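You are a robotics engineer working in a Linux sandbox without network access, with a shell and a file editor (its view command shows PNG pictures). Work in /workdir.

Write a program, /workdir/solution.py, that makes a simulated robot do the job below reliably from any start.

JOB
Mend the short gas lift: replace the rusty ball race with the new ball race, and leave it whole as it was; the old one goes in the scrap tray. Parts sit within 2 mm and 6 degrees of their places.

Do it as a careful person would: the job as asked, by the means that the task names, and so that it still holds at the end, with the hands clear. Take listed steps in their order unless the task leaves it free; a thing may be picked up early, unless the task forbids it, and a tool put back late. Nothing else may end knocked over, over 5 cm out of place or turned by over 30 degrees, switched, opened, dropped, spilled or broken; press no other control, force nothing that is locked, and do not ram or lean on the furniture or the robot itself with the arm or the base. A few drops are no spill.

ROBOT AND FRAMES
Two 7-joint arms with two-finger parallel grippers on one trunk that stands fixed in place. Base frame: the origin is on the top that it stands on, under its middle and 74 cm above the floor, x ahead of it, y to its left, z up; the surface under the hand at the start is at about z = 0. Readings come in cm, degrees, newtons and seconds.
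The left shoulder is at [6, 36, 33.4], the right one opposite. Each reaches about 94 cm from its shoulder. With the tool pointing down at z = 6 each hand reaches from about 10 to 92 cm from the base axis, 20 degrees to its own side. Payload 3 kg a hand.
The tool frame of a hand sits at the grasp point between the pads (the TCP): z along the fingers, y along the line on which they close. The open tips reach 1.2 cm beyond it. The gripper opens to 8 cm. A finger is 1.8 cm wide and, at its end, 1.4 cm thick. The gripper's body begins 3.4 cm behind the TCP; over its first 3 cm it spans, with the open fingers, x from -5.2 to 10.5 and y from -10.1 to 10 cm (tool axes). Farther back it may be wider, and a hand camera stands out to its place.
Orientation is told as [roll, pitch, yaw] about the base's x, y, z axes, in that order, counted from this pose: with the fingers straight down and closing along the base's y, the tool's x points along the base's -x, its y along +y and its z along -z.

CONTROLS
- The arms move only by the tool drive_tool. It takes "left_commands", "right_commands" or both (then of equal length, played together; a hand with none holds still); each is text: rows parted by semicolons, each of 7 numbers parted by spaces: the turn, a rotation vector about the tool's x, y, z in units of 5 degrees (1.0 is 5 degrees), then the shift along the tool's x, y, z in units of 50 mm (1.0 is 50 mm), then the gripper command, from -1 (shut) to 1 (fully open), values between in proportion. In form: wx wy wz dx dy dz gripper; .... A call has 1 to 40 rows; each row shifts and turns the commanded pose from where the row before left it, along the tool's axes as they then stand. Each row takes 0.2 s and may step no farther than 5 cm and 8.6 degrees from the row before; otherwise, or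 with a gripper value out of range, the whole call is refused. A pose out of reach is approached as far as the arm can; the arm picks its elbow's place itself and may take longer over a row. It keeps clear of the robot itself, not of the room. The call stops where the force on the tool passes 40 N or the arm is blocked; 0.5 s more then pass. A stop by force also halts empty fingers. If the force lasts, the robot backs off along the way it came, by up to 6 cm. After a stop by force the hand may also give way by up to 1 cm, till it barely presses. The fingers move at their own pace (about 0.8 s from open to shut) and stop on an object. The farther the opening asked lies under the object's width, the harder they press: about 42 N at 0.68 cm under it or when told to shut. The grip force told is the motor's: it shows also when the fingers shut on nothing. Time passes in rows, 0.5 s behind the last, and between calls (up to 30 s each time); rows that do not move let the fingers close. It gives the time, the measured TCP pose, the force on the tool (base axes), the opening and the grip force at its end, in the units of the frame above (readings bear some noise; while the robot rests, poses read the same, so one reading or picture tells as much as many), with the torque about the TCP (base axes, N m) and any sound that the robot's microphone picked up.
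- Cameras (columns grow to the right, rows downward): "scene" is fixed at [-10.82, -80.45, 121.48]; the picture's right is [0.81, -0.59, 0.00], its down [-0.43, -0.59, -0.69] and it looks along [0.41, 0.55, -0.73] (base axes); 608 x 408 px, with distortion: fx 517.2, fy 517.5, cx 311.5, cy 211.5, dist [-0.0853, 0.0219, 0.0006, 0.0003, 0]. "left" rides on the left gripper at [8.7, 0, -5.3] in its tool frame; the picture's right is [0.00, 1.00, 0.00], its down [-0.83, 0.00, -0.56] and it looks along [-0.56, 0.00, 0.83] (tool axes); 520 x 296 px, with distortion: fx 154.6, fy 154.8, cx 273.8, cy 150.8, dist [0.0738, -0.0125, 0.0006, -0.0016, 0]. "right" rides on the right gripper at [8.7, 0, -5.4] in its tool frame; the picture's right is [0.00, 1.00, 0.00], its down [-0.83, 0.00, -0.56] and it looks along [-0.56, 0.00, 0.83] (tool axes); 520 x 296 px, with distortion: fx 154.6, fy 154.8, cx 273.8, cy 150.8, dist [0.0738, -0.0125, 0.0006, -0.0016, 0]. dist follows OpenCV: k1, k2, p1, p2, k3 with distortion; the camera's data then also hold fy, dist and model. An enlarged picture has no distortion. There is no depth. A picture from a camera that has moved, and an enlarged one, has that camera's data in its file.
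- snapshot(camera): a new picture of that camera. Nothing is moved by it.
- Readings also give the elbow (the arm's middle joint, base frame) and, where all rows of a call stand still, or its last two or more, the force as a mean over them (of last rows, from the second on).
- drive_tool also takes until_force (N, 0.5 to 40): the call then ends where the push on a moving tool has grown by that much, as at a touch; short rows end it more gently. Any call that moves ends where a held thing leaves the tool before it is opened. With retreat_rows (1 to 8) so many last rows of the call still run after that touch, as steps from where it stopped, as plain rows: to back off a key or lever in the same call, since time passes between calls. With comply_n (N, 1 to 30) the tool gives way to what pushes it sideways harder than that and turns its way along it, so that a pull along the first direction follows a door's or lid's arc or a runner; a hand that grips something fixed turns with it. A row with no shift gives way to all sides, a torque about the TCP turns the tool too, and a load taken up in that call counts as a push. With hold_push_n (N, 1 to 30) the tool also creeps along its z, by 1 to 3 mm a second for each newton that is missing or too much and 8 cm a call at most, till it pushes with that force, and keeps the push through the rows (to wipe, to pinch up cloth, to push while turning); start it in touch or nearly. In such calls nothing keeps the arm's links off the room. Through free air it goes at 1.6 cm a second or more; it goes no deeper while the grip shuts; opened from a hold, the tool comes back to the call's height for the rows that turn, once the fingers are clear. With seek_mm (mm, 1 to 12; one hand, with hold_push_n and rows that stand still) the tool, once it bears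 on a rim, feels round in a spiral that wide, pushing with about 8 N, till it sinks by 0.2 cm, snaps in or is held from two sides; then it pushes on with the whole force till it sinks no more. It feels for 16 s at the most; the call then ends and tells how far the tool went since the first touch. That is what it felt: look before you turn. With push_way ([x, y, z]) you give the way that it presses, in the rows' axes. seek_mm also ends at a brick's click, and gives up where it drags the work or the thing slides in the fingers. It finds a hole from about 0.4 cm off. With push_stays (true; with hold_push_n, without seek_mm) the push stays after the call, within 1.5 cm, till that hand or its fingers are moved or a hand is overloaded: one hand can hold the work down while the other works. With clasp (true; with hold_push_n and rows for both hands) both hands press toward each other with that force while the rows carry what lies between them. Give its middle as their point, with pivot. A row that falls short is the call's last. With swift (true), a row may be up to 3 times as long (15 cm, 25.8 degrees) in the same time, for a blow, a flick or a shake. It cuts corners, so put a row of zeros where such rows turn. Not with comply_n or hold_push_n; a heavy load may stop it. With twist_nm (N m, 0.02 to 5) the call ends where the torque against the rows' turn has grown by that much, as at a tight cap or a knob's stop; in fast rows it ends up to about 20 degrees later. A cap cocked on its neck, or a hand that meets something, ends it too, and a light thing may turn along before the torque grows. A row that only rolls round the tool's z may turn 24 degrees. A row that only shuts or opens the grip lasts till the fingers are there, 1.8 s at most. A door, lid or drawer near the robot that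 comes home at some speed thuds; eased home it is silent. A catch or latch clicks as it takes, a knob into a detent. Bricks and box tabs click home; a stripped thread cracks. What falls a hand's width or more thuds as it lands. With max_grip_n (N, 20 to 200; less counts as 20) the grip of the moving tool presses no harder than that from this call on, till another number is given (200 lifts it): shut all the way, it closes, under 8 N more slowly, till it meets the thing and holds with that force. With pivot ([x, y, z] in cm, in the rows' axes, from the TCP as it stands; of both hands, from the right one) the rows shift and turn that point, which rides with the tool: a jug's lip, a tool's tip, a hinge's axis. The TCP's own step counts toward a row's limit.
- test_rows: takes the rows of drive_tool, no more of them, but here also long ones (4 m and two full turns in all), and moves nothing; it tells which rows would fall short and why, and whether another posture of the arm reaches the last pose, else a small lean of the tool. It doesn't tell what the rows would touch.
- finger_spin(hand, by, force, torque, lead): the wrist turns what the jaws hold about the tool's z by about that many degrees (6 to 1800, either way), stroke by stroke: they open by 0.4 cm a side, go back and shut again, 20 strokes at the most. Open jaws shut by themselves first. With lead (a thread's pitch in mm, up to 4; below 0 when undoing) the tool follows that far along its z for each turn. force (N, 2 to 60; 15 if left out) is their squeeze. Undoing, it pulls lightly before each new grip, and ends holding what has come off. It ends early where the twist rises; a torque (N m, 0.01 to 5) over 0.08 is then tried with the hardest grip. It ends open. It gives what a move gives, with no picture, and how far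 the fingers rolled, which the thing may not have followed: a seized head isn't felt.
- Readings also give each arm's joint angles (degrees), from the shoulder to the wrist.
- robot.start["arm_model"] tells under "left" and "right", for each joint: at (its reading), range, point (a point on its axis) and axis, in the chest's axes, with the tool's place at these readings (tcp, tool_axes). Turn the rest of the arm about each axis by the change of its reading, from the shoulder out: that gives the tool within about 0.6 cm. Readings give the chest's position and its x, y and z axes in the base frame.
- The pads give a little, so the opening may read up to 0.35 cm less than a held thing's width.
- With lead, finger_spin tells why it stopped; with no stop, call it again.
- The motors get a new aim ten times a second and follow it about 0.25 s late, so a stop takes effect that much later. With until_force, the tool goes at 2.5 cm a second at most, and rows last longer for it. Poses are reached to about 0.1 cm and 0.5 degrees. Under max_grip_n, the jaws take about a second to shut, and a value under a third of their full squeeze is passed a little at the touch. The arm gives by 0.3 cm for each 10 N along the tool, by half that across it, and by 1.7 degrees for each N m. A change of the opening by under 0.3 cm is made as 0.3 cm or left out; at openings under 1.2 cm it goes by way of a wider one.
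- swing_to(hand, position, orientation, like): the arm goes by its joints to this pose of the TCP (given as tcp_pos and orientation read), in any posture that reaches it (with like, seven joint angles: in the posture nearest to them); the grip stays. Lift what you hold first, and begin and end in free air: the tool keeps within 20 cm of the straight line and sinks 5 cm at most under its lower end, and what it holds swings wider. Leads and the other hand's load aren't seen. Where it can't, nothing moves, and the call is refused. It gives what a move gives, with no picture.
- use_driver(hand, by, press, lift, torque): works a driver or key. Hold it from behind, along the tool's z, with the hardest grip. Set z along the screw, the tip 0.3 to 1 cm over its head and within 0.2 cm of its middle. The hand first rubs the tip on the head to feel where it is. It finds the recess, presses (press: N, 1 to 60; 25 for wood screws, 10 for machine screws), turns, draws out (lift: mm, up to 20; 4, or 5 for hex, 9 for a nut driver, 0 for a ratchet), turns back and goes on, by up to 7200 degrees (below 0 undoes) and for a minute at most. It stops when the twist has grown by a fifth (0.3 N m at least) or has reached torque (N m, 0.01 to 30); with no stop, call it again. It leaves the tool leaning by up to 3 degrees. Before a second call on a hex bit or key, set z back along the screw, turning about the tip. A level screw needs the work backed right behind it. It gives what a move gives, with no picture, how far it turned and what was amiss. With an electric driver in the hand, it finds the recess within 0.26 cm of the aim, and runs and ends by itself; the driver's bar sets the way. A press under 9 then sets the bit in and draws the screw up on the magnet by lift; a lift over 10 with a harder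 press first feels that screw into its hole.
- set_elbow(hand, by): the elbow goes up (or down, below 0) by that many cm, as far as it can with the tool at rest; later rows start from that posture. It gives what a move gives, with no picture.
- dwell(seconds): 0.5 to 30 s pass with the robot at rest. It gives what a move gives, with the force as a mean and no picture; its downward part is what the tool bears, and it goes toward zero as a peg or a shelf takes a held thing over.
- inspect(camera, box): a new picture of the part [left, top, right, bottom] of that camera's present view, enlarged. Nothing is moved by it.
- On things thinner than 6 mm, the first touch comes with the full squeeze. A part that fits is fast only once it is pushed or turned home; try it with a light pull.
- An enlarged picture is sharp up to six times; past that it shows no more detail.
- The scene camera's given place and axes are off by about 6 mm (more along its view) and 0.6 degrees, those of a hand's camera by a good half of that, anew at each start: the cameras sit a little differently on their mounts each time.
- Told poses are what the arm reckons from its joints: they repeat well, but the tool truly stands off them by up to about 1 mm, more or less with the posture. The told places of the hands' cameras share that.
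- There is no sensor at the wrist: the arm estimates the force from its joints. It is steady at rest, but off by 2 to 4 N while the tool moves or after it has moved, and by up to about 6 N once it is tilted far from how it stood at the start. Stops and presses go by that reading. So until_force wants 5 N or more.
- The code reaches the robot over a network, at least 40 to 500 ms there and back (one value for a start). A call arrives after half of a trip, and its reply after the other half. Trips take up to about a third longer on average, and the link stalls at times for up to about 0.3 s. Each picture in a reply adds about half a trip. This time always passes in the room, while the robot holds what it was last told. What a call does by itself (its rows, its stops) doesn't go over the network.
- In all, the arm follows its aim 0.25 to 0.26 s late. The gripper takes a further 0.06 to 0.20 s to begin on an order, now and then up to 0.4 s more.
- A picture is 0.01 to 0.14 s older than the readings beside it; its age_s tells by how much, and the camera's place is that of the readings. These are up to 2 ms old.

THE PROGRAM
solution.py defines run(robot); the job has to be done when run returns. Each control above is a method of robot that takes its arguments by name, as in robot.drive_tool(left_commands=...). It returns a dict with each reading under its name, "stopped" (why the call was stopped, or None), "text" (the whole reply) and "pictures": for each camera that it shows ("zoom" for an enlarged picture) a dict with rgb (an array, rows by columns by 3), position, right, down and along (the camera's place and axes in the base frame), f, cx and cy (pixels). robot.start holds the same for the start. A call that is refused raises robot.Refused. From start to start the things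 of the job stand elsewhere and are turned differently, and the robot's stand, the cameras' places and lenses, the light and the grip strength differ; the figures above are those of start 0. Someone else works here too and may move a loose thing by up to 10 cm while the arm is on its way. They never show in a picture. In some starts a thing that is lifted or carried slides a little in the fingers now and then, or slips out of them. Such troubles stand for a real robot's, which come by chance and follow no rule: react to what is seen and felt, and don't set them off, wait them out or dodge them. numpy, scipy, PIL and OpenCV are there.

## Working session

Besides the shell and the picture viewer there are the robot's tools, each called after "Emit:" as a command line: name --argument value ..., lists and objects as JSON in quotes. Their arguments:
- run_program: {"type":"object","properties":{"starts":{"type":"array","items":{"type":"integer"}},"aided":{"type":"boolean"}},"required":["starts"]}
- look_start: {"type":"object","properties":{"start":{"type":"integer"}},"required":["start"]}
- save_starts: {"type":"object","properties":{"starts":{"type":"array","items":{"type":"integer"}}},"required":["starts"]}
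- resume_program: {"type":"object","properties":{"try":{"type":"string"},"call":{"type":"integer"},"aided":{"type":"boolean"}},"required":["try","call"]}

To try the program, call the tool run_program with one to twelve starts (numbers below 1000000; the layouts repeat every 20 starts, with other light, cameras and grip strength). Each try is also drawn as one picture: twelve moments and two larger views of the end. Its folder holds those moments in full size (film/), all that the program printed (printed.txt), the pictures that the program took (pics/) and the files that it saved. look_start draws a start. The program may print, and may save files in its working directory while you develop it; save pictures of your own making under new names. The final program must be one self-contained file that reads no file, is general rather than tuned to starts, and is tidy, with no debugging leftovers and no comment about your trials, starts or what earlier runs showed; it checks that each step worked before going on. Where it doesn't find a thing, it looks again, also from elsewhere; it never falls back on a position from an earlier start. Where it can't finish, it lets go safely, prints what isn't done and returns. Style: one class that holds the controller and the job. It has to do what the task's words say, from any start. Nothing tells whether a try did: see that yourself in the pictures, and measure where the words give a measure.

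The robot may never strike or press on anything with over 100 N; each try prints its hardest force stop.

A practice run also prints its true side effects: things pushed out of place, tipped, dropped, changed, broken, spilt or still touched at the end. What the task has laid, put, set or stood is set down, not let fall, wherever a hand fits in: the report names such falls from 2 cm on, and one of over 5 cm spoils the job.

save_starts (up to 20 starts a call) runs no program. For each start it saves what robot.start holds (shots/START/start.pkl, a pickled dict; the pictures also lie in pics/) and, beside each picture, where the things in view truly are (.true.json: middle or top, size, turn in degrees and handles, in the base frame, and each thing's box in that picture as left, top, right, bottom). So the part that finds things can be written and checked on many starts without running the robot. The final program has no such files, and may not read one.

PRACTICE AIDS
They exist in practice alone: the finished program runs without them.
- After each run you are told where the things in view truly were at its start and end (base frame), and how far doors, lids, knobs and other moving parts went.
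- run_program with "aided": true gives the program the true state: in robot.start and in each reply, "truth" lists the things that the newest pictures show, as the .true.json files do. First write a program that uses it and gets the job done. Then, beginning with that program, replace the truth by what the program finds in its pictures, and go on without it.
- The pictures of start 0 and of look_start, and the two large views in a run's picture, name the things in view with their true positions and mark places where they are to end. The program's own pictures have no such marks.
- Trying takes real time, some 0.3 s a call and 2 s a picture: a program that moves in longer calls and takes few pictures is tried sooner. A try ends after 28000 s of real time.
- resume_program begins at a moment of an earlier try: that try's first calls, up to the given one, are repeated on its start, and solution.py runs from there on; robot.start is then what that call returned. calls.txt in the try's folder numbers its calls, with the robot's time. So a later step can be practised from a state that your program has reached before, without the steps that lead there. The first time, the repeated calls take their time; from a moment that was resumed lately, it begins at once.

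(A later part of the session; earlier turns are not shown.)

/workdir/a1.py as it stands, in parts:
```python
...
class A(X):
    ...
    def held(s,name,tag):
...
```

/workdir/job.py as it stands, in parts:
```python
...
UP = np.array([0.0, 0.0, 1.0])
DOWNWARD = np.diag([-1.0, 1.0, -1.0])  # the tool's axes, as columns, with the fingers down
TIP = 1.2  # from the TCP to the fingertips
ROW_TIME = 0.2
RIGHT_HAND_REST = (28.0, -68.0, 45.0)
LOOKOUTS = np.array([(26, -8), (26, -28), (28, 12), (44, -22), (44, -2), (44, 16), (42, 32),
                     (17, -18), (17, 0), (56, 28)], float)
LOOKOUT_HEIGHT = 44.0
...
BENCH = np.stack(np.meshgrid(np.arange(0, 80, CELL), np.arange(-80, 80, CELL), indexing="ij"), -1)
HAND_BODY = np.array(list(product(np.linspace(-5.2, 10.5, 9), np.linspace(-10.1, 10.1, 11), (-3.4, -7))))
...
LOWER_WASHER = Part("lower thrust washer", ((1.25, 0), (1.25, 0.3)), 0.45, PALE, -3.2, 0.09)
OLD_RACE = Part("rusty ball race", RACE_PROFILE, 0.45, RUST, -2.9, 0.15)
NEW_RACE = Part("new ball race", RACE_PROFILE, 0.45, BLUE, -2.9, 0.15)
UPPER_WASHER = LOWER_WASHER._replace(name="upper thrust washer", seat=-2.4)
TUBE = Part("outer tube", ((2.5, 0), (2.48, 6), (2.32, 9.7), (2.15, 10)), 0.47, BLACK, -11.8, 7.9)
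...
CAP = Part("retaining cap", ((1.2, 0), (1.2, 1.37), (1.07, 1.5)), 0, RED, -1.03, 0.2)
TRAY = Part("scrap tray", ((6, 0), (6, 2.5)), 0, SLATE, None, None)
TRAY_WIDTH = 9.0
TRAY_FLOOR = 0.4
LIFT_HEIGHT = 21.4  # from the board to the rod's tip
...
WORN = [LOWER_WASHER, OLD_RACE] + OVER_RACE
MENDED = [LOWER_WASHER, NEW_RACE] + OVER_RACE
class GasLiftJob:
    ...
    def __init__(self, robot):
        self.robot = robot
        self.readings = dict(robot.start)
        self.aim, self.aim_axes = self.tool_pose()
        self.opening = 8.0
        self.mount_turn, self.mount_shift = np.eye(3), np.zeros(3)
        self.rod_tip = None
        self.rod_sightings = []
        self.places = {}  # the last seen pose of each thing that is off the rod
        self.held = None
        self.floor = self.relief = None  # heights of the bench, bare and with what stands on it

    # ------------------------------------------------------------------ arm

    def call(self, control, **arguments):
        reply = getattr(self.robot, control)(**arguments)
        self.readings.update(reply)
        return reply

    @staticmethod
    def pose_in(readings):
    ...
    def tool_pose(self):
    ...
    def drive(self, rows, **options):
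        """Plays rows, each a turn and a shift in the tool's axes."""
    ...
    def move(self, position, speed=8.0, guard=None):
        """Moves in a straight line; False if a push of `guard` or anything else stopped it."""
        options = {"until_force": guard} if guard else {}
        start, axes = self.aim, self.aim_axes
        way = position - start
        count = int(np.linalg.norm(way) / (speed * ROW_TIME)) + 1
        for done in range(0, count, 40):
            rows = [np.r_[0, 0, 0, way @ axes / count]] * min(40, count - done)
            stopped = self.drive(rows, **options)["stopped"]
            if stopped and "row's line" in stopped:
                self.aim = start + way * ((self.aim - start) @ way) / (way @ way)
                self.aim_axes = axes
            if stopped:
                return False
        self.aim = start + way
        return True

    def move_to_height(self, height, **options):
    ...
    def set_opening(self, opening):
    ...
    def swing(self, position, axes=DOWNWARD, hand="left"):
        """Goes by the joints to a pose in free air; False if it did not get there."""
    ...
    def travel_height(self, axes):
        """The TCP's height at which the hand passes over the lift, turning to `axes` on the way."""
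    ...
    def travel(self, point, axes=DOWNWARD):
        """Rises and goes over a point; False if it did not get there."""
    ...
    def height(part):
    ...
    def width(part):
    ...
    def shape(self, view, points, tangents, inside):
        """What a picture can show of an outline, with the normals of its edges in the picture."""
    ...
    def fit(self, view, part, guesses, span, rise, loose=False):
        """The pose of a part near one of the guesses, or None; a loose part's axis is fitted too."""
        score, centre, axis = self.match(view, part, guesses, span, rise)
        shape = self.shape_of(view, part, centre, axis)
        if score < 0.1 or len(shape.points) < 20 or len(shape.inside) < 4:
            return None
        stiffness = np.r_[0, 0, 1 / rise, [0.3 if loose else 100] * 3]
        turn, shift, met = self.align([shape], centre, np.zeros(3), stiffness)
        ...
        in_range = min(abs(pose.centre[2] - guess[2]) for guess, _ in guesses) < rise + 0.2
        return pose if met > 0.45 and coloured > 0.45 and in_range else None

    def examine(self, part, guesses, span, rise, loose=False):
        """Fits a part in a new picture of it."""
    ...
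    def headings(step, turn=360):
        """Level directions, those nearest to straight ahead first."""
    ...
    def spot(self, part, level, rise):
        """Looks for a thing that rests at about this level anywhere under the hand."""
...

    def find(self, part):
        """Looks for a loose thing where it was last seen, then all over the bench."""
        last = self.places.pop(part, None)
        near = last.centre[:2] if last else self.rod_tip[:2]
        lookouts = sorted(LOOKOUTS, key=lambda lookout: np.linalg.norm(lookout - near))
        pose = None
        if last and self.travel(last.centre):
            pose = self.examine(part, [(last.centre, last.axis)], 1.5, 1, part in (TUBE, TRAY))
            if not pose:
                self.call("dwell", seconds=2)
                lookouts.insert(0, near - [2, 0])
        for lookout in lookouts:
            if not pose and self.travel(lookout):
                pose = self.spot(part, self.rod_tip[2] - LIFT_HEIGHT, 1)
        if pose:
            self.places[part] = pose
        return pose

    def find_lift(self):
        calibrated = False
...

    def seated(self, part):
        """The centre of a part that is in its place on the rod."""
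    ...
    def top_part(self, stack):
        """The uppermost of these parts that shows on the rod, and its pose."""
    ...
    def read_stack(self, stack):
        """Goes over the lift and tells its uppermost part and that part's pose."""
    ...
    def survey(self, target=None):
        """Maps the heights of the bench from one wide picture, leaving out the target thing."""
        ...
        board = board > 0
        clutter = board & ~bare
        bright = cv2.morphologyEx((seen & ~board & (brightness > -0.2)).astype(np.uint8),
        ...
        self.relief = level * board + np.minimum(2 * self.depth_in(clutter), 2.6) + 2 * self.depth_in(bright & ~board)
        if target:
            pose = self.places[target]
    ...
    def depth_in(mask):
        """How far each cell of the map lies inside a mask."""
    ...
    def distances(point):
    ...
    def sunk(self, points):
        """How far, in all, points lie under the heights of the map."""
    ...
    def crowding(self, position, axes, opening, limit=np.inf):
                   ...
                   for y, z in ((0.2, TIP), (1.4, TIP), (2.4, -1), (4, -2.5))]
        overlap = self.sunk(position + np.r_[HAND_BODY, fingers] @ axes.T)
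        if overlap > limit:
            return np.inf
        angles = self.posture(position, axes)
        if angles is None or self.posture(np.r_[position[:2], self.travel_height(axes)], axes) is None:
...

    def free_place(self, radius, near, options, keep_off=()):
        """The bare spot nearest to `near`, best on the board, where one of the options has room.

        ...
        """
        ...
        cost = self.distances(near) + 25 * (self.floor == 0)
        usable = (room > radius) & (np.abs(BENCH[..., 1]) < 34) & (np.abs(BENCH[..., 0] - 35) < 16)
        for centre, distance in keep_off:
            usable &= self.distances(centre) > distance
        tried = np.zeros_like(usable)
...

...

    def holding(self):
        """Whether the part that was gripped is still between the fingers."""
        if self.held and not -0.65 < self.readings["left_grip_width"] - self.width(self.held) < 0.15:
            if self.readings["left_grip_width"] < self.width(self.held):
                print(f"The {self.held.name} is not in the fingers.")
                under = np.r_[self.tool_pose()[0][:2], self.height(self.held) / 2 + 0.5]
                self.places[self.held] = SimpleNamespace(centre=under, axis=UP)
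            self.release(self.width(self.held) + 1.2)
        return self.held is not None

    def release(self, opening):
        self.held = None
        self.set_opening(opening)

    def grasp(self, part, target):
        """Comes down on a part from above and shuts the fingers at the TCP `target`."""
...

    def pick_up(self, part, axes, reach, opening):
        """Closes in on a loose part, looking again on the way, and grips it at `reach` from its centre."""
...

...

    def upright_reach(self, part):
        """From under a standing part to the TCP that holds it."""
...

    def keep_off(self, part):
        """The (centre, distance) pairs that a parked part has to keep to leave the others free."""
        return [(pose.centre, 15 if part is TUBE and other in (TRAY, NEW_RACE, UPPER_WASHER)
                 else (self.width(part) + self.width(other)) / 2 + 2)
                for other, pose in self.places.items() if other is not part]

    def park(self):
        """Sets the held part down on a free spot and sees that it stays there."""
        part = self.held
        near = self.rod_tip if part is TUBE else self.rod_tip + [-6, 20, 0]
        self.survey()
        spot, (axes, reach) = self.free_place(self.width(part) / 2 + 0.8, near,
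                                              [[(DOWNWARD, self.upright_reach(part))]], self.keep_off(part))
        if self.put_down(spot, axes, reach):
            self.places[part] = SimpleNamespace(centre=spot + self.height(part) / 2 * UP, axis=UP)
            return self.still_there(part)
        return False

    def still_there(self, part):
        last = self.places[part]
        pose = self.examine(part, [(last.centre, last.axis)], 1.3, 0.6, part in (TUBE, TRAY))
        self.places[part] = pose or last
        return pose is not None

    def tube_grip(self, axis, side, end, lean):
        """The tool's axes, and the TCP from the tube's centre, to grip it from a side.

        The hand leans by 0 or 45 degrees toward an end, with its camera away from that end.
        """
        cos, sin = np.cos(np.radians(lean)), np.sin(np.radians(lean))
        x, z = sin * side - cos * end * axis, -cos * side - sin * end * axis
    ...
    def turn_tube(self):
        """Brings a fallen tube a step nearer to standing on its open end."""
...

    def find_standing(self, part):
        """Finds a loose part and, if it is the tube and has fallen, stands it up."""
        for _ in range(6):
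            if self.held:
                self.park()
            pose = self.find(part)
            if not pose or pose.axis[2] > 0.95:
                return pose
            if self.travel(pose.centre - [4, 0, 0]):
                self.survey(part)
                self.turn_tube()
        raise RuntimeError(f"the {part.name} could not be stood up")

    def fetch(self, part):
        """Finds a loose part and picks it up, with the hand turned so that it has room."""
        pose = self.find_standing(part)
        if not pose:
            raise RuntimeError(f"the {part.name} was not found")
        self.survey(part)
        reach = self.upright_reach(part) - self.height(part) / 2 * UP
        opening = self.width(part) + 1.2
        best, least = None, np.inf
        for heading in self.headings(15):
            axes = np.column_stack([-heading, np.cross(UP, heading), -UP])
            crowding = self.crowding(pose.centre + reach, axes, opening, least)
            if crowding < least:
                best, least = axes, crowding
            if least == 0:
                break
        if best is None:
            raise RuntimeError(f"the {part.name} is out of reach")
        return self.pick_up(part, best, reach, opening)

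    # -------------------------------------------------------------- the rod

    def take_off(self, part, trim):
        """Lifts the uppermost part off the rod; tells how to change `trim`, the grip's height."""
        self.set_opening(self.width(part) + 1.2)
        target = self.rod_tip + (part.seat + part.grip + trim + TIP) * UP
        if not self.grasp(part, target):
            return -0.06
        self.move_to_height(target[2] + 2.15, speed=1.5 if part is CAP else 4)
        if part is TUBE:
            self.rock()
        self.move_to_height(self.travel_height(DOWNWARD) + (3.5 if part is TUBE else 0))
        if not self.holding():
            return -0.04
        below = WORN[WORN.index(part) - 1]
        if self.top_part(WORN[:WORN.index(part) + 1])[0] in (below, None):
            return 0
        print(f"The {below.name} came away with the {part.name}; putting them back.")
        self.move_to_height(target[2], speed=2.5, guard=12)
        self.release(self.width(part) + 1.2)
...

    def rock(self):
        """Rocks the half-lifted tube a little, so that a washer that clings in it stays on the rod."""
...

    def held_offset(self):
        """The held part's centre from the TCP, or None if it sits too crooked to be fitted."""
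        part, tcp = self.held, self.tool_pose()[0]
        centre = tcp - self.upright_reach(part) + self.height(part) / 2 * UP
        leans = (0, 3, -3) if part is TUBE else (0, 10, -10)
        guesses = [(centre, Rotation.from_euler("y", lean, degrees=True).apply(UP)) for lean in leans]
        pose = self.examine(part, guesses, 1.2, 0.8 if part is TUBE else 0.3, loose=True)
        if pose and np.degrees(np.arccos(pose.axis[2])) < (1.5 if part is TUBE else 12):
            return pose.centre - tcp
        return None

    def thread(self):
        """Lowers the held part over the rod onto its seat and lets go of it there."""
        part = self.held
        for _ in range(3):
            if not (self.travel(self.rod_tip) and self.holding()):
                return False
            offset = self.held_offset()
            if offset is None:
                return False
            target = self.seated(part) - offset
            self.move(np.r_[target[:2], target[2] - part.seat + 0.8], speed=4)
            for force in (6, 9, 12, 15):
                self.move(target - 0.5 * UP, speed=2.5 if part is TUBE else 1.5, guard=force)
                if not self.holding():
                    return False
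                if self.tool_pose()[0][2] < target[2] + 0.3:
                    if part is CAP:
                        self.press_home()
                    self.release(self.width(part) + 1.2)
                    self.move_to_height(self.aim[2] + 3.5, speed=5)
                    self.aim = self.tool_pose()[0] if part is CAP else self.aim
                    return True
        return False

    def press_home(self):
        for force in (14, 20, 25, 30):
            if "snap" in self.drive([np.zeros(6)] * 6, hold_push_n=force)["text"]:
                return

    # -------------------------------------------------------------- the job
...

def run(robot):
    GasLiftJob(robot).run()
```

```bash
cd /workdir && for d in 010_start1 012_start12 012_start6; do echo == $d; grep -v '^$' runs/$d/printed.txt | grep -B7 -A2 "left the tool" | cut -c1-200; done; grep -n "heard" -r runs/025_start1/printed.txt | head -3
```

```text
== 010_start1
t=226.8 move [50.  31.   9.1] [49.97, 31.05, 9.08] [0.0, 0.0, 0.0] F [-0.3, -1.1, 1.6] w 6.15 0.2 
t=228.8 move [50.  31.   9.1] [49.98, 31.05, 9.09] [0.0, 0.0, 0.0] F [-0.2, -1.0, 1.5] w 4.79 38.6 
   HELD gripped outer tube [ 0.12 -0.05 -4.09] 0 w 4.79 thr [20.0]
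t=230.2 move [50.  31.  11.1] [50.0, 31.02, 11.12] [0.0, 0.0, 0.0] F [-1.7, -1.7, -1.4] w 4.79 38.4 
   HELD lifted outer tube [ 0.1  -0.02 -4.12] 0 w 4.79 thr [20.0]
t=233.1 move [50.  31.  36.1] [49.95, 30.98, 36.11] [0.0, 0.1, 0.0] F [0.5, -2.0, -2.1] w 4.79 38.8 
   HELD up outer tube [ 0.05  0.02 -4.11] 0 w 4.79 thr [20.0]
t=235.3 swing [ 32.  -22.   36.1] [44.27, -8.08, 37.33] [0.3, 0.3, 0.0] F [-2.7, -2.0, 0.8] w 0.0 0.1 stopped (left hand): the held thing left the tool; the commanded pose is now the measured one hear
   HELD swung outer tube [ -0.67  -8.72 -33.93] 90 w 0.0 thr [20.0]
   T rubber bumper [32.0, -22.0, 18.5] [2.2, 2.2, 1.2] tilt 0 [17.9, 19.1]
== 012_start12
t=77.0 move [ 32.  -22.   19.6] [31.98, -22.03, 19.59] [0.2, -0.1, -0.1] F [0.6, -0.6, -0.3] w 6.23 0.1 
t=78.6 move [ 32.  -22.   19.6] [31.98, -22.04, 19.58] [0.1, -0.1, -0.1] F [0.6, -0.7, -0.4] w 4.78 41.0 
   HELD gripped outer tube [ 0.02 -0.06 -4.08] 0 w 4.78 thr []
t=82.0 move [ 32.  -22.   32.7] [32.03, -21.99, 32.71] [0.2, -0.1, -0.2] F [-0.4, 0.0, -3.3] w 4.81 41.5 
   HELD lifted outer tube [ 0.07 -0.01 -4.11] 0 w 4.81 thr []
t=83.2 move [ 32.  -22.   36.1] [32.02, -22.0, 36.16] [0.2, -0.1, -0.2] F [-1.6, 0.7, -2.7] w 4.81 41.2 
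   HELD up outer tube [-0.02  0.   -4.06] 0 w 4.81 thr [19.2, 20.0]
t=86.0 swing [50.  31.  36.1] [49.97, 31.11, 36.16] [-0.1, -0.2, -0.1] F [-1.0, -0.1, 1.6] w 0.0 31.7 stopped (left hand): the held thing left the tool; the commanded pose is now the measured one hear
   HELD swung outer tube [-11.67  20.09 -32.66] 81 w 0.0 thr [19.2, 20.0]
   T rubber bumper [32.0, -22.0, 18.5] [2.2, 2.2, 1.2] tilt 0 [17.9, 19.1]
== 012_start6
t=181.4 move [49.9 31.5 13.2] [49.87, 31.46, 13.2] [-0.1, -0.1, -0.1] F [-2.1, 1.0, 1.4] w 6.22 0.1 
t=182.8 move [49.9 31.5  9.7] [49.88, 31.45, 9.71] [-0.1, -0.1, -0.1] F [-1.3, 2.5, 1.5] w 6.22 0.1 
t=184.3 move [49.9 31.5  9.1] [49.91, 31.47, 9.09] [-0.1, -0.1, -0.1] F [-2.7, -0.1, 1.2] w 6.22 0.0 
t=186.5 move [49.9 31.5  9.1] [49.92, 31.42, 9.14] [-0.4, 0.0, -0.1] F [-3.4, -0.3, 1.3] w 4.83 33.7 
   HELD gripped outer tube [-0.02 -0.12 -3.94] 2 w 4.83 thr [19.3]
t=187.9 move [49.9 31.5 11.1] [49.88, 31.51, 11.1] [-0.2, 0.0, -0.1] F [-0.8, 1.3, -1.8] w 4.8 32.9 
   HELD lifted outer tube [ 0.02 -0.01 -4.  ] 1 w 4.8 thr [19.3]
t=190.0 move [59.  31.  11.1] [59.01, 30.98, 11.06] [0.1, 0.0, -0.2] F [-2.2, 2.1, -0.9] w 0.85 0.1 stopped in row 4 (left hand): the held thing left the tool; the commanded pose is now the measured o
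t=191.1 move [59.01 30.98  9.9 ] [59.02, 30.98, 9.92] [0.1, -0.2, -0.1] F [-0.4, 0.9, 0.4] w 0.0 24.4 
t=192.9 move [59.01 30.98  8.5 ] [58.98, 30.98, 8.49] [0.1, -0.2, -0.1] F [-1.7, 1.0, -0.2] w 0.0 24.3 
```

```bash
cd /workdir && python3 - <<'EOF'
import re
s=open('job.py').read()
def rep(a,b,cnt=1):
    global s
    assert s.count(a)>=1,(a,)
    assert cnt!=1 or s.count(a)==1,(a,s.count(a))
    s=s.replace(a,b)
def between(start,end,new):
    global s
    i=s.index(start); j=s.index(end,i); s=s[:i]+new+s[j:]

rep('''RIGHT_HAND_REST = (28.0, -68.0, 45.0)
LOOKOUTS = np.array([(26, -8), (26, -28), (28, 12), (44, -22), (44, -2), (44, 16), (42, 32),
                     (17, -18), (17, 0), (56, 28)], float)''',
'''RIGHT_HAND_REST = (24.0, -84.0, 48.0)
LOOKOUTS = np.array([(26, -6), (28, 12), (27, -24), (44, -22), (44, -2), (44, 16), (40, 32),
                     (58, 30), (58, 10)], float)''')
rep('''        self.held = None
        self.floor =''','''        self.held = None
        self.failed_poses = []  # where picking up or putting down has not worked
        self.snapped = False
        self.floor =''')
rep('''        self.readings.update(reply)
        return reply
''','''        self.readings.update(reply)
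        self.snapped |= "snap" in reply["text"]
        return reply
''')
rep('''        self.aim = start + way
        return True
''','''        self.aim = start + way
        if np.linalg.norm(self.tool_pose()[0] - self.aim) < 1.8:
            return True
        self.aim, self.aim_axes = self.tool_pose()
        return False
''')
rep('''False if a push of `guard` or anything else stopped it."""''','''False if it fell short, as at a push of `guard`."""''')
rep("if score < 0.1 or len(shape.points)","if score < 0.2 or len(shape.points)")
rep("return pose if met > 0.45 and coloured > 0.45 and in_range else None","return pose if min(met, coloured) > 0.45 and score + met > 0.85 and in_range else None")
between('''    def find(self, part):''','''    def find_lift(self):''','''    def find(self, part):
        """Looks for a loose thing where it was last seen, then all over the bench."""
        last = self.places.pop(part, None)
        pose, lookouts = None, list(LOOKOUTS)
        if last:
            lookouts.sort(key=lambda lookout: np.linalg.norm(lookout - last.centre[:2]))
            lookouts.insert(0, last.centre - [2, 0, 0])
            if self.travel(last.centre):
                pose = self.examine(part, [(last.centre, last.axis)], 1.5, 1, part in (TUBE, TRAY))
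        for lookout in lookouts:
            if not pose and self.travel(lookout):
                pose = self.spot(part, self.rod_tip[2] - LIFT_HEIGHT, 1)
        if not pose:
            raise RuntimeError(f"the {part.name} was not found")
        self.places[part] = pose
        return pose

''')
between('''        clutter = board & ~bare''','''        if target:''','''        table = np.median(colours[seen & ~board & (self.depth_in(~board) < 5)], axis=0)
        others = seen & ~board & np.any(np.abs(colours - table) > (0.7, 0.2, 0.2), axis=-1)
        others = cv2.morphologyEx(others.astype(np.uint8), cv2.MORPH_CLOSE, np.ones((9, 9), np.uint8))
        self.floor = np.where(seen, level * board, np.nan)
        self.relief = np.where(board, level + np.minimum(2 * self.depth_in(~bare), 2.6), 2 * self.depth_in(others))
''')
rep('''        overlap = self.sunk(position + np.r_[HAND_BODY, fingers] @ axes.T)
        if overlap > limit:
''','''        overlap = self.sunk(position + np.r_[HAND_BODY, fingers] @ axes.T)
        if overlap > limit or any(np.linalg.norm(position - failed) < 2 and np.abs(axes - turned).max() < 0.4
                                  for failed, turned in self.failed_poses):
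''')
rep('''        usable = (room > radius) & (np.abs(BENCH[..., 1]) < 34) & (np.abs(BENCH[..., 0] - 35) < 16)
        for centre, distance in keep_off:
''','''        left, right = (self.robot.start["arm_model"][hand]["point"][0] for hand in ("left", "right"))
        usable = (room > radius) & (self.distances(left) < 72)
        for centre, distance in [(left, 32), (right, 32), *keep_off]:
''')
between('''    def holding(self):''','''    def release(self''','''    def holding(self):
        """Whether a part is still between the fingers; a lost one is expected under the hand."""
        if self.held and self.readings["left_grip_width"] < self.width(self.held) - 0.65:
            self.set_opening(0)
            if self.readings["left_grip_width"] < 0.1:
                print(f"The {self.held.name} has slipped out of the fingers.")
                self.expect(self.held, np.r_[self.aim[:2], self.rod_tip[2] - LIFT_HEIGHT])
                self.held = None
        return self.held is not None

    def expect(self, part, point):
        """Notes that a part should stand on a point."""
        self.places[part] = SimpleNamespace(centre=point + self.height(part) / 2 * UP, axis=UP)

''')
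between('''    def pick_up(self''','''    def upright_reach''','''    def close_in(self, part, axes, reach, opening):
        """Brings the hand down to just over a loose part, looking at it again on the way."""
        pose = self.places[part]
        guard = 10 if self.crowding(pose.centre + reach, axes, opening) or axes[2, 2] > -0.95 else None
        if not self.travel(pose.centre + reach, axes):
            return False
        for gap in (11, 4.5) if part is TUBE else (9, 2.5 + self.height(part) / 2):
            if not (self.move(self.places[part].centre + reach + gap * UP, guard=guard) and self.still_there(part)):
                return False
        return True

    def pick_up(self, part, axes, reach, opening):
        """Grips a loose part with the TCP at `reach` from its centre."""
        self.set_opening(opening)
        if not (self.close_in(part, axes, reach, opening) and self.grasp(part, self.places[part].centre + reach)):
            self.failed_poses.append((self.places[part].centre + reach, axes))
        return self.held is part

    def set_down(self, target):
        """Lowers the held part until it rests, with the TCP at about `target`, and lets go."""
        guard = 10 if self.aim_axes[2, 2] > -0.95 else None
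        touched = self.move(target + 2.5 * UP, guard=guard) and not self.move(target - UP, speed=1.5, guard=6)
        if not (self.holding() and touched) or self.aim[2] > target[2] + 1.5:
            return False
        self.release(self.width(self.held) + 1)
        self.move_to_height(self.aim[2] + 4.5, speed=5)
        return True

    def put_down(self, target, axes):
        """Carries the held part to where the TCP is at `target`, and sets it down there."""
        if self.travel(target, axes) and self.holding() and self.set_down(target):
            return True
        if self.holding():
            self.failed_poses.append((target, axes))
        return False

''')
between('''    def keep_off(self''','''    def tube_grip''','''    def keep_off(self, part):
        """The (centre, distance) pairs that a parked part has to keep to leave the others free."""
        return [(pose.centre, 18 if part is TUBE and other in (TRAY, NEW_RACE, UPPER_WASHER)
                 else (self.width(part) + self.width(other)) / 2 + 2)
                for other, pose in self.places.items() if other is not part]

    def park(self):
        """Sets the held part down on a free spot; False if it is not seen standing there."""
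        part = self.held
        near = self.rod_tip + ([8, 36, 0] if part is TUBE else [-6, 20, 0])
        for _ in range(4):
            self.travel(self.aim)
            self.survey()
            spot, (axes, reach) = self.free_place(self.width(part) / 2 + 0.8, near,
                                                  [[(DOWNWARD, self.upright_reach(part))]], self.keep_off(part))
            if self.put_down(spot + reach, axes):
                self.expect(part, spot)
                return self.still_there(part)
            if not self.held:
                return False
        raise RuntimeError(f"the {part.name} could not be set down")

    def still_there(self, part):
        """Looks whether a thing is about where it was, and notes its exact pose."""
        last = self.places[part]
        pose = self.examine(part, [(last.centre, last.axis)], 1.5, 0.7, part in (TUBE, TRAY))
        self.places[part] = pose or last
        return pose is not None

''')
rep('''        if self.put_down(spot, axes, reach):
            self.places[TUBE] = SimpleNamespace(centre=spot + lift, axis=UP)
''','''        if self.put_down(spot + reach, axes):
            self.expect(TUBE, spot)
''')
between('''    def find_standing''','''    # -------------------------------------------------------------- the rod''','''    def find_standing(self, part):
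        """Finds a loose part and, if it is the tube and has fallen, stands it up."""
        for _ in range(8):
            pose = self.find(part)
            if pose.axis[2] > 0.9:
                return pose
            if part is TUBE:
                self.travel(pose.centre - [4, 0, 0])
                self.survey(part)
                self.turn_tube()
        raise RuntimeError(f"the {part.name} could not be stood up")

    def roomiest_axes(self, position, opening, headings):
        """The downward pose of the hand, out of these headings, that has most room at a position."""
        best, least = None, np.inf
        for heading in headings:
            axes = np.column_stack([-heading, np.cross(UP, heading), -UP])
            crowding = self.crowding(position, axes, opening, least)
            if crowding < least:
                best, least = axes, crowding
            if least == 0:
                break
        if best is None:
            raise RuntimeError(f"the hand cannot get to {position.round()}")
        return best

    def fetch(self, part):
        """Finds a loose part and picks it up, with the hand turned so that it has room."""
        pose = self.find_standing(part)
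        self.survey(part)
        reach = self.upright_reach(part) - self.height(part) / 2 * UP
        opening = self.width(part) + 1.2
        return self.pick_up(part, self.roomiest_axes(pose.centre + reach, opening, self.headings(15)), reach, opening)

    def repark(self, part):
        """Moves a loose part to a spot where it is out of the way."""
        if not any(self.fetch(part) and self.park() for _ in range(4)):
            raise RuntimeError(f"the {part.name} could not be parked")

''')
between('''    def take_off(self''','''    def rock(self''','''    def take_off(self, part, trim):
        """Grips the uppermost part, `trim` higher than usual, and lifts it off the rod."""
        self.set_opening(self.width(part) + 1.2)
        target = self.rod_tip + (part.seat + part.grip + trim + TIP) * UP
        if self.grasp(part, target):
            self.move_to_height(target[2] + 2.15, speed=1.5 if part is CAP else 4)
            if part is TUBE:
                self.rock()
            self.move_to_height(self.travel_height(DOWNWARD) + (3.5 if part is TUBE else 0))
        return self.holding()

    def came_alone(self):
        """Whether what lay under the part that was just lifted is still on the rod."""
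        stack = WORN[:WORN.index(self.held)]
        return self.top_part(stack)[0] in (stack[-1], None)

''')
between('''    def held_offset(self''','''def run(robot):''','''    def held_offset(self):
        """The held part's centre from the TCP, in line with its hole; None if it sits too crooked."""
        part, tcp = self.held, self.tool_pose()[0]
        centre = tcp - self.upright_reach(part) + self.height(part) / 2 * UP
        leans = (0, 3, -3) if part is TUBE else (0, 10, -10)
        guesses = [(centre, Rotation.from_euler("y", lean, degrees=True).apply(UP)) for lean in leans]
        pose = self.examine(part, guesses, 1.2, 0.8 if part is TUBE else 0.3, loose=True)
        if not pose or np.degrees(np.arccos(pose.axis[2])) > (2 if part is TUBE else 12):
            return None
        to_hole = self.height(part) / (2 if part is TUBE else -2)
        return pose.centre + to_hole * (pose.axis - UP) - tcp

    def thread(self):
        """Lowers the held part over the rod onto its seat and lets go of it there."""
        part, self.snapped = self.held, False
        for _ in range(3):
            offset = self.held_offset() if self.travel(self.rod_tip) and self.holding() else None
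            if offset is None:
                return False
            target = self.seated(part) - offset
            self.move(np.r_[target[:2], target[2] - part.seat + 0.8], speed=4)
            if self.slide_down(target) and (part is not CAP or self.press_home()):
                self.release(self.width(part) + 1.2)
                self.move_to_height(self.aim[2] + 3.5, speed=5)
                self.aim = self.tool_pose()[0]
                return True
        return False

    def slide_down(self, target):
        """Pushes the held part down the rod, harder each time that it sticks; True once it is seated."""
        for force in (6, 9, 12, 15):
            self.move(target - 0.5 * UP, speed=2.5 if self.held is TUBE else 1.5, guard=force)
            if not self.holding():
                return False
            if self.tool_pose()[0][2] < target[2] + 0.3:
                return True
        return False

    def press_home(self):
        """Presses the cap down until it is heard to snap on."""
        for force in (14, 20, 25, 30):
            if not self.snapped:
                self.drive([np.zeros(6)] * 6, hold_push_n=force)
        return self.snapped

    # -------------------------------------------------------------- the job

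    def get_ready(self):
        self.swing(RIGHT_HAND_REST, hand="right")
        self.find_lift()
        self.find(NEW_RACE)
        self.find(TRAY)

    def strip(self):
        """Takes everything over the lower thrust washer off the rod, ending with the rusty race."""
        trim, tries, previous = 0, 0, None
        for _ in range(24):
            part, pose = self.read_stack(WORN)
            if part is LOWER_WASHER:
                return
            if previous is TUBE and part is not TUBE and not parked:
                self.repark(TUBE)
                self.read_stack(WORN)
            trim, tries = (trim, tries + 1) if part is previous else (0, 0)
            previous, parked = part, False
            self.places.pop(part, None)
            self.rod_sightings.append(self.rod_tip + pose.centre - self.seated(part))
            self.rod_tip = np.median(self.rod_sightings, axis=0)
            if not self.take_off(part, trim):
                trim -= 0.05
            elif tries < 3 and not self.came_alone():
                print(f"More than the {part.name} came off the rod; putting it back.")
                self.thread()
                trim += 0.07
            if self.held is OLD_RACE:
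                return
            parked = self.holding() and self.park()
        raise RuntimeError("the lift could not be taken apart")

    def in_tray(self):
        """Looks whether the rusty race lies in the tray."""
        race, tray = self.find(OLD_RACE), self.find(TRAY)
        offset = race.centre - tray.centre
        return (abs(offset @ tray.axis) < self.width(TRAY) / 2 - 1
                and abs(offset @ np.cross(UP, tray.axis)) < TRAY_WIDTH / 2 - 1)

    def lay_in_tray(self):
        """Lays the held rusty race in the middle of the tray, the fingers opening along its length."""
        tray = self.find(TRAY)
        self.survey(TRAY)
        floor = (TRAY_FLOOR - self.height(TRAY) / 2) * UP
        reach, opening = floor + self.upright_reach(OLD_RACE), self.width(OLD_RACE) + 1
        across = [heading for heading in self.headings(15) if abs(heading @ tray.axis) < 0.5]
        axes = self.roomiest_axes(tray.centre + reach, opening, across)
        if not self.close_in(TRAY, axes, reach, opening):
            self.failed_poses.append((tray.centre + reach, axes))
        elif self.holding() and self.set_down(self.places[TRAY].centre + reach):
            self.expect(OLD_RACE, self.places[TRAY].centre + floor)

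    def scrap(self):
        """Sees to it that the rusty race lies in the scrap tray."""
        for _ in range(8):
            if self.holding():
                self.lay_in_tray()
            elif self.in_tray():
                return
            else:
                self.fetch(OLD_RACE)
        raise RuntimeError("the rusty race could not be laid in the tray")

    def build(self):
        """Puts the new race and all that belongs over it on the rod."""
        for _ in range(24):
            top, _ = self.read_stack(MENDED)
            self.places.pop(top, None)
            if top is CAP:
                return
            part = MENDED[MENDED.index(top) + 1]
            if part is UPPER_WASHER and part not in self.places:
                self.expect(part, self.places[TUBE].centre - self.height(TUBE) / 2 * UP)
                self.repark(TUBE)
            if self.fetch(part) and self.thread():
                print(f"The {part.name} is on the rod.")
            elif self.holding():
                self.park()
        raise RuntimeError("the lift could not be put together")

    def withdraw(self):
        """Sets down whatever is still held and takes the hand clear of the work."""
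        try:
            if self.holding():
                self.park()
        except (RuntimeError, self.robot.Refused):
            self.move_to_height(0, speed=2.5, guard=6)
            self.release(8)
        self.move_to_height(LOOKOUT_HEIGHT)

    def run(self):
        steps = [("find the lift, the new race and the tray", self.get_ready),
                 ("take the lift apart", self.strip),
                 ("put the rusty race in the scrap tray", self.scrap),
                 ("put the lift together with the new race", self.build),
                 ("check that the rusty race is still in the tray", self.scrap)]
        try:
            while steps:
                steps[0][1]()
                print(f"Done: {steps.pop(0)[0]}.")
        except (RuntimeError, self.robot.Refused) as trouble:
            print(f"Stopping, as {trouble}.")
            for name, _ in steps:
                print(f"Not done: {name}.")
        self.withdraw()


''')
rep('''        if self.put_down(spot + reach, axes):
            self.expect(TUBE, spot)
''','''        if self.put_down(spot + reach, axes):
            self.expect(TUBE, spot)
        elif self.held:
            self.park()
''')
open('job.py','w').write(s)
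EOF
python3 -c "import job" && cat job.py dbg.py > solution.py
```

```text
(no output)
```

Emit:
run_program --starts '[2,8,14]' --aided true

```text
start 2: the program ran to its end; ended at 343 s after 279 calls; force stops 0; side effects: none; picture: runs/029_start2/film.png
truly, at the start (base frame, cm): new ball race middle [24.0, -9.0, 2.0], turned -90.0 degrees; outer tube middle [32.0, -22.0, 15.5], turned -90.0 degrees; nylon washer middle [32.0, -22.0, 20.6], turned -90.0 degrees; end washer middle [32.0, -22.0, 21.0], turned -90.0 degrees; retaining cap middle [32.0, -22.0, 22.0], turned -90.0 degrees; lift scrap top [35.0, 0.0, 1.3], turned -90.0 degrees
truly, at the end (base frame, cm): outer tube middle [32.0, -22.1, 15.5], turned -90.0 degrees; nylon washer middle [32.0, -22.0, 20.6], turned -91.0 degrees; end washer middle [32.0, -22.0, 21.0], turned -88.0 degrees; retaining cap middle [32.0, -22.0, 22.0], turned -90.0 degrees; rusty ball race middle [35.1, 0.0, 1.6], turned -69.0 degrees; lift scrap top [35.0, 0.0, 1.3], turned -90.0 degrees; scrap tray middle [35.0, 0.0, 2.2], turned -90.0 degrees

start 8: the program ran to its end; ended at 218 s after 153 calls; force stops 0; side effects: none; picture: runs/029_start8/film.png
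truly, at the start (base frame, cm): new ball race middle [24.0, -9.0, 2.0], turned -90.0 degrees; outer tube middle [32.0, -22.0, 15.5], turned -90.0 degrees; nylon washer middle [32.0, -22.0, 20.6], turned -90.0 degrees; end washer middle [32.0, -22.0, 21.0], turned -90.0 degrees; retaining cap middle [32.0, -22.0, 22.0], turned -90.0 degrees; lift scrap top [26.8, 0.0, 1.3], turned -8.0 degrees
truly, at the end (base frame, cm): rubber bumper middle [32.0, -22.0, 18.5], turned -90.0 degrees; thrust washer middle [32.0, -22.0, 19.3], turned -90.0 degrees; new ball race middle [24.0, -9.0, 2.0], turned -90.0 degrees; thrust washer middle [29.1, -9.0, 1.1], turned -91.0 degrees; outer tube middle [40.0, 14.0, 5.0], turned -90.0 degrees; nylon washer middle [36.4, 3.4, 1.1], turned -95.0 degrees; end washer middle [36.4, -2.0, 1.1], turned -92.0 degrees; retaining cap middle [33.5, -7.0, 1.7], turned -90.0 degrees; rusty ball race middle [58.0, 30.0, 0.3], turned -90.0 degrees; lift scrap top [26.8, 0.0, 1.3], turned -8.0 degrees

start 14: the program ran to its end; ended at 357 s after 276 calls; force stops 0; side effects: none; picture: runs/029_start14/film.png
truly, at the start (base frame, cm): new ball race middle [24.0, 1.0, 2.0], turned -90.0 degrees; outer tube middle [32.0, -12.0, 15.5], turned -90.0 degrees; nylon washer middle [32.0, -12.0, 20.6], turned -90.0 degrees; end washer middle [32.0, -12.0, 21.0], turned -90.0 degrees; retaining cap middle [32.0, -12.0, 22.0], turned -90.0 degrees; lift scrap top [32.9, 4.1, 1.3], turned -98.0 degrees; gas lift leaflet middle [60.1, -16.7, 13.3], turned -92.0 degrees; clamped gas spring middle [32.0, -12.0, 11.6], turned -90.0 degrees
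truly, at the end (base frame, cm): new ball race middle [32.0, -12.0, 19.6], turned -92.0 degrees; outer tube middle [32.0, -12.1, 15.5], turned -90.0 degrees; nylon washer middle [32.0, -12.1, 20.6], turned -90.0 degrees; end washer middle [32.0, -12.1, 21.0], turned -90.0 degrees; retaining cap middle [32.0, -12.0, 22.0], turned -90.0 degrees; rusty ball race middle [33.1, 4.0, 1.6], turned -90.0 degrees; lift scrap top [32.9, 4.1, 1.3], turned -98.0 degrees; scrap tray middle [32.9, 4.1, 2.2], turned -98.0 degrees; clamped gas spring middle [32.0, -12.0, 11.6], turned -90.0 degrees; teal t-shirt middle [14.2, -88.0, 5.1], its own corners (two of the hem, then the upper outer ends) [[16.9, -78.4, 0.2], [15.0, -83.2, 0.1], [4.6, -78.3, 1.3], [9.5, -79.9, 0.5]], the middle of its top edge [14.4, -91.5, 9.0], 12% lying open
```

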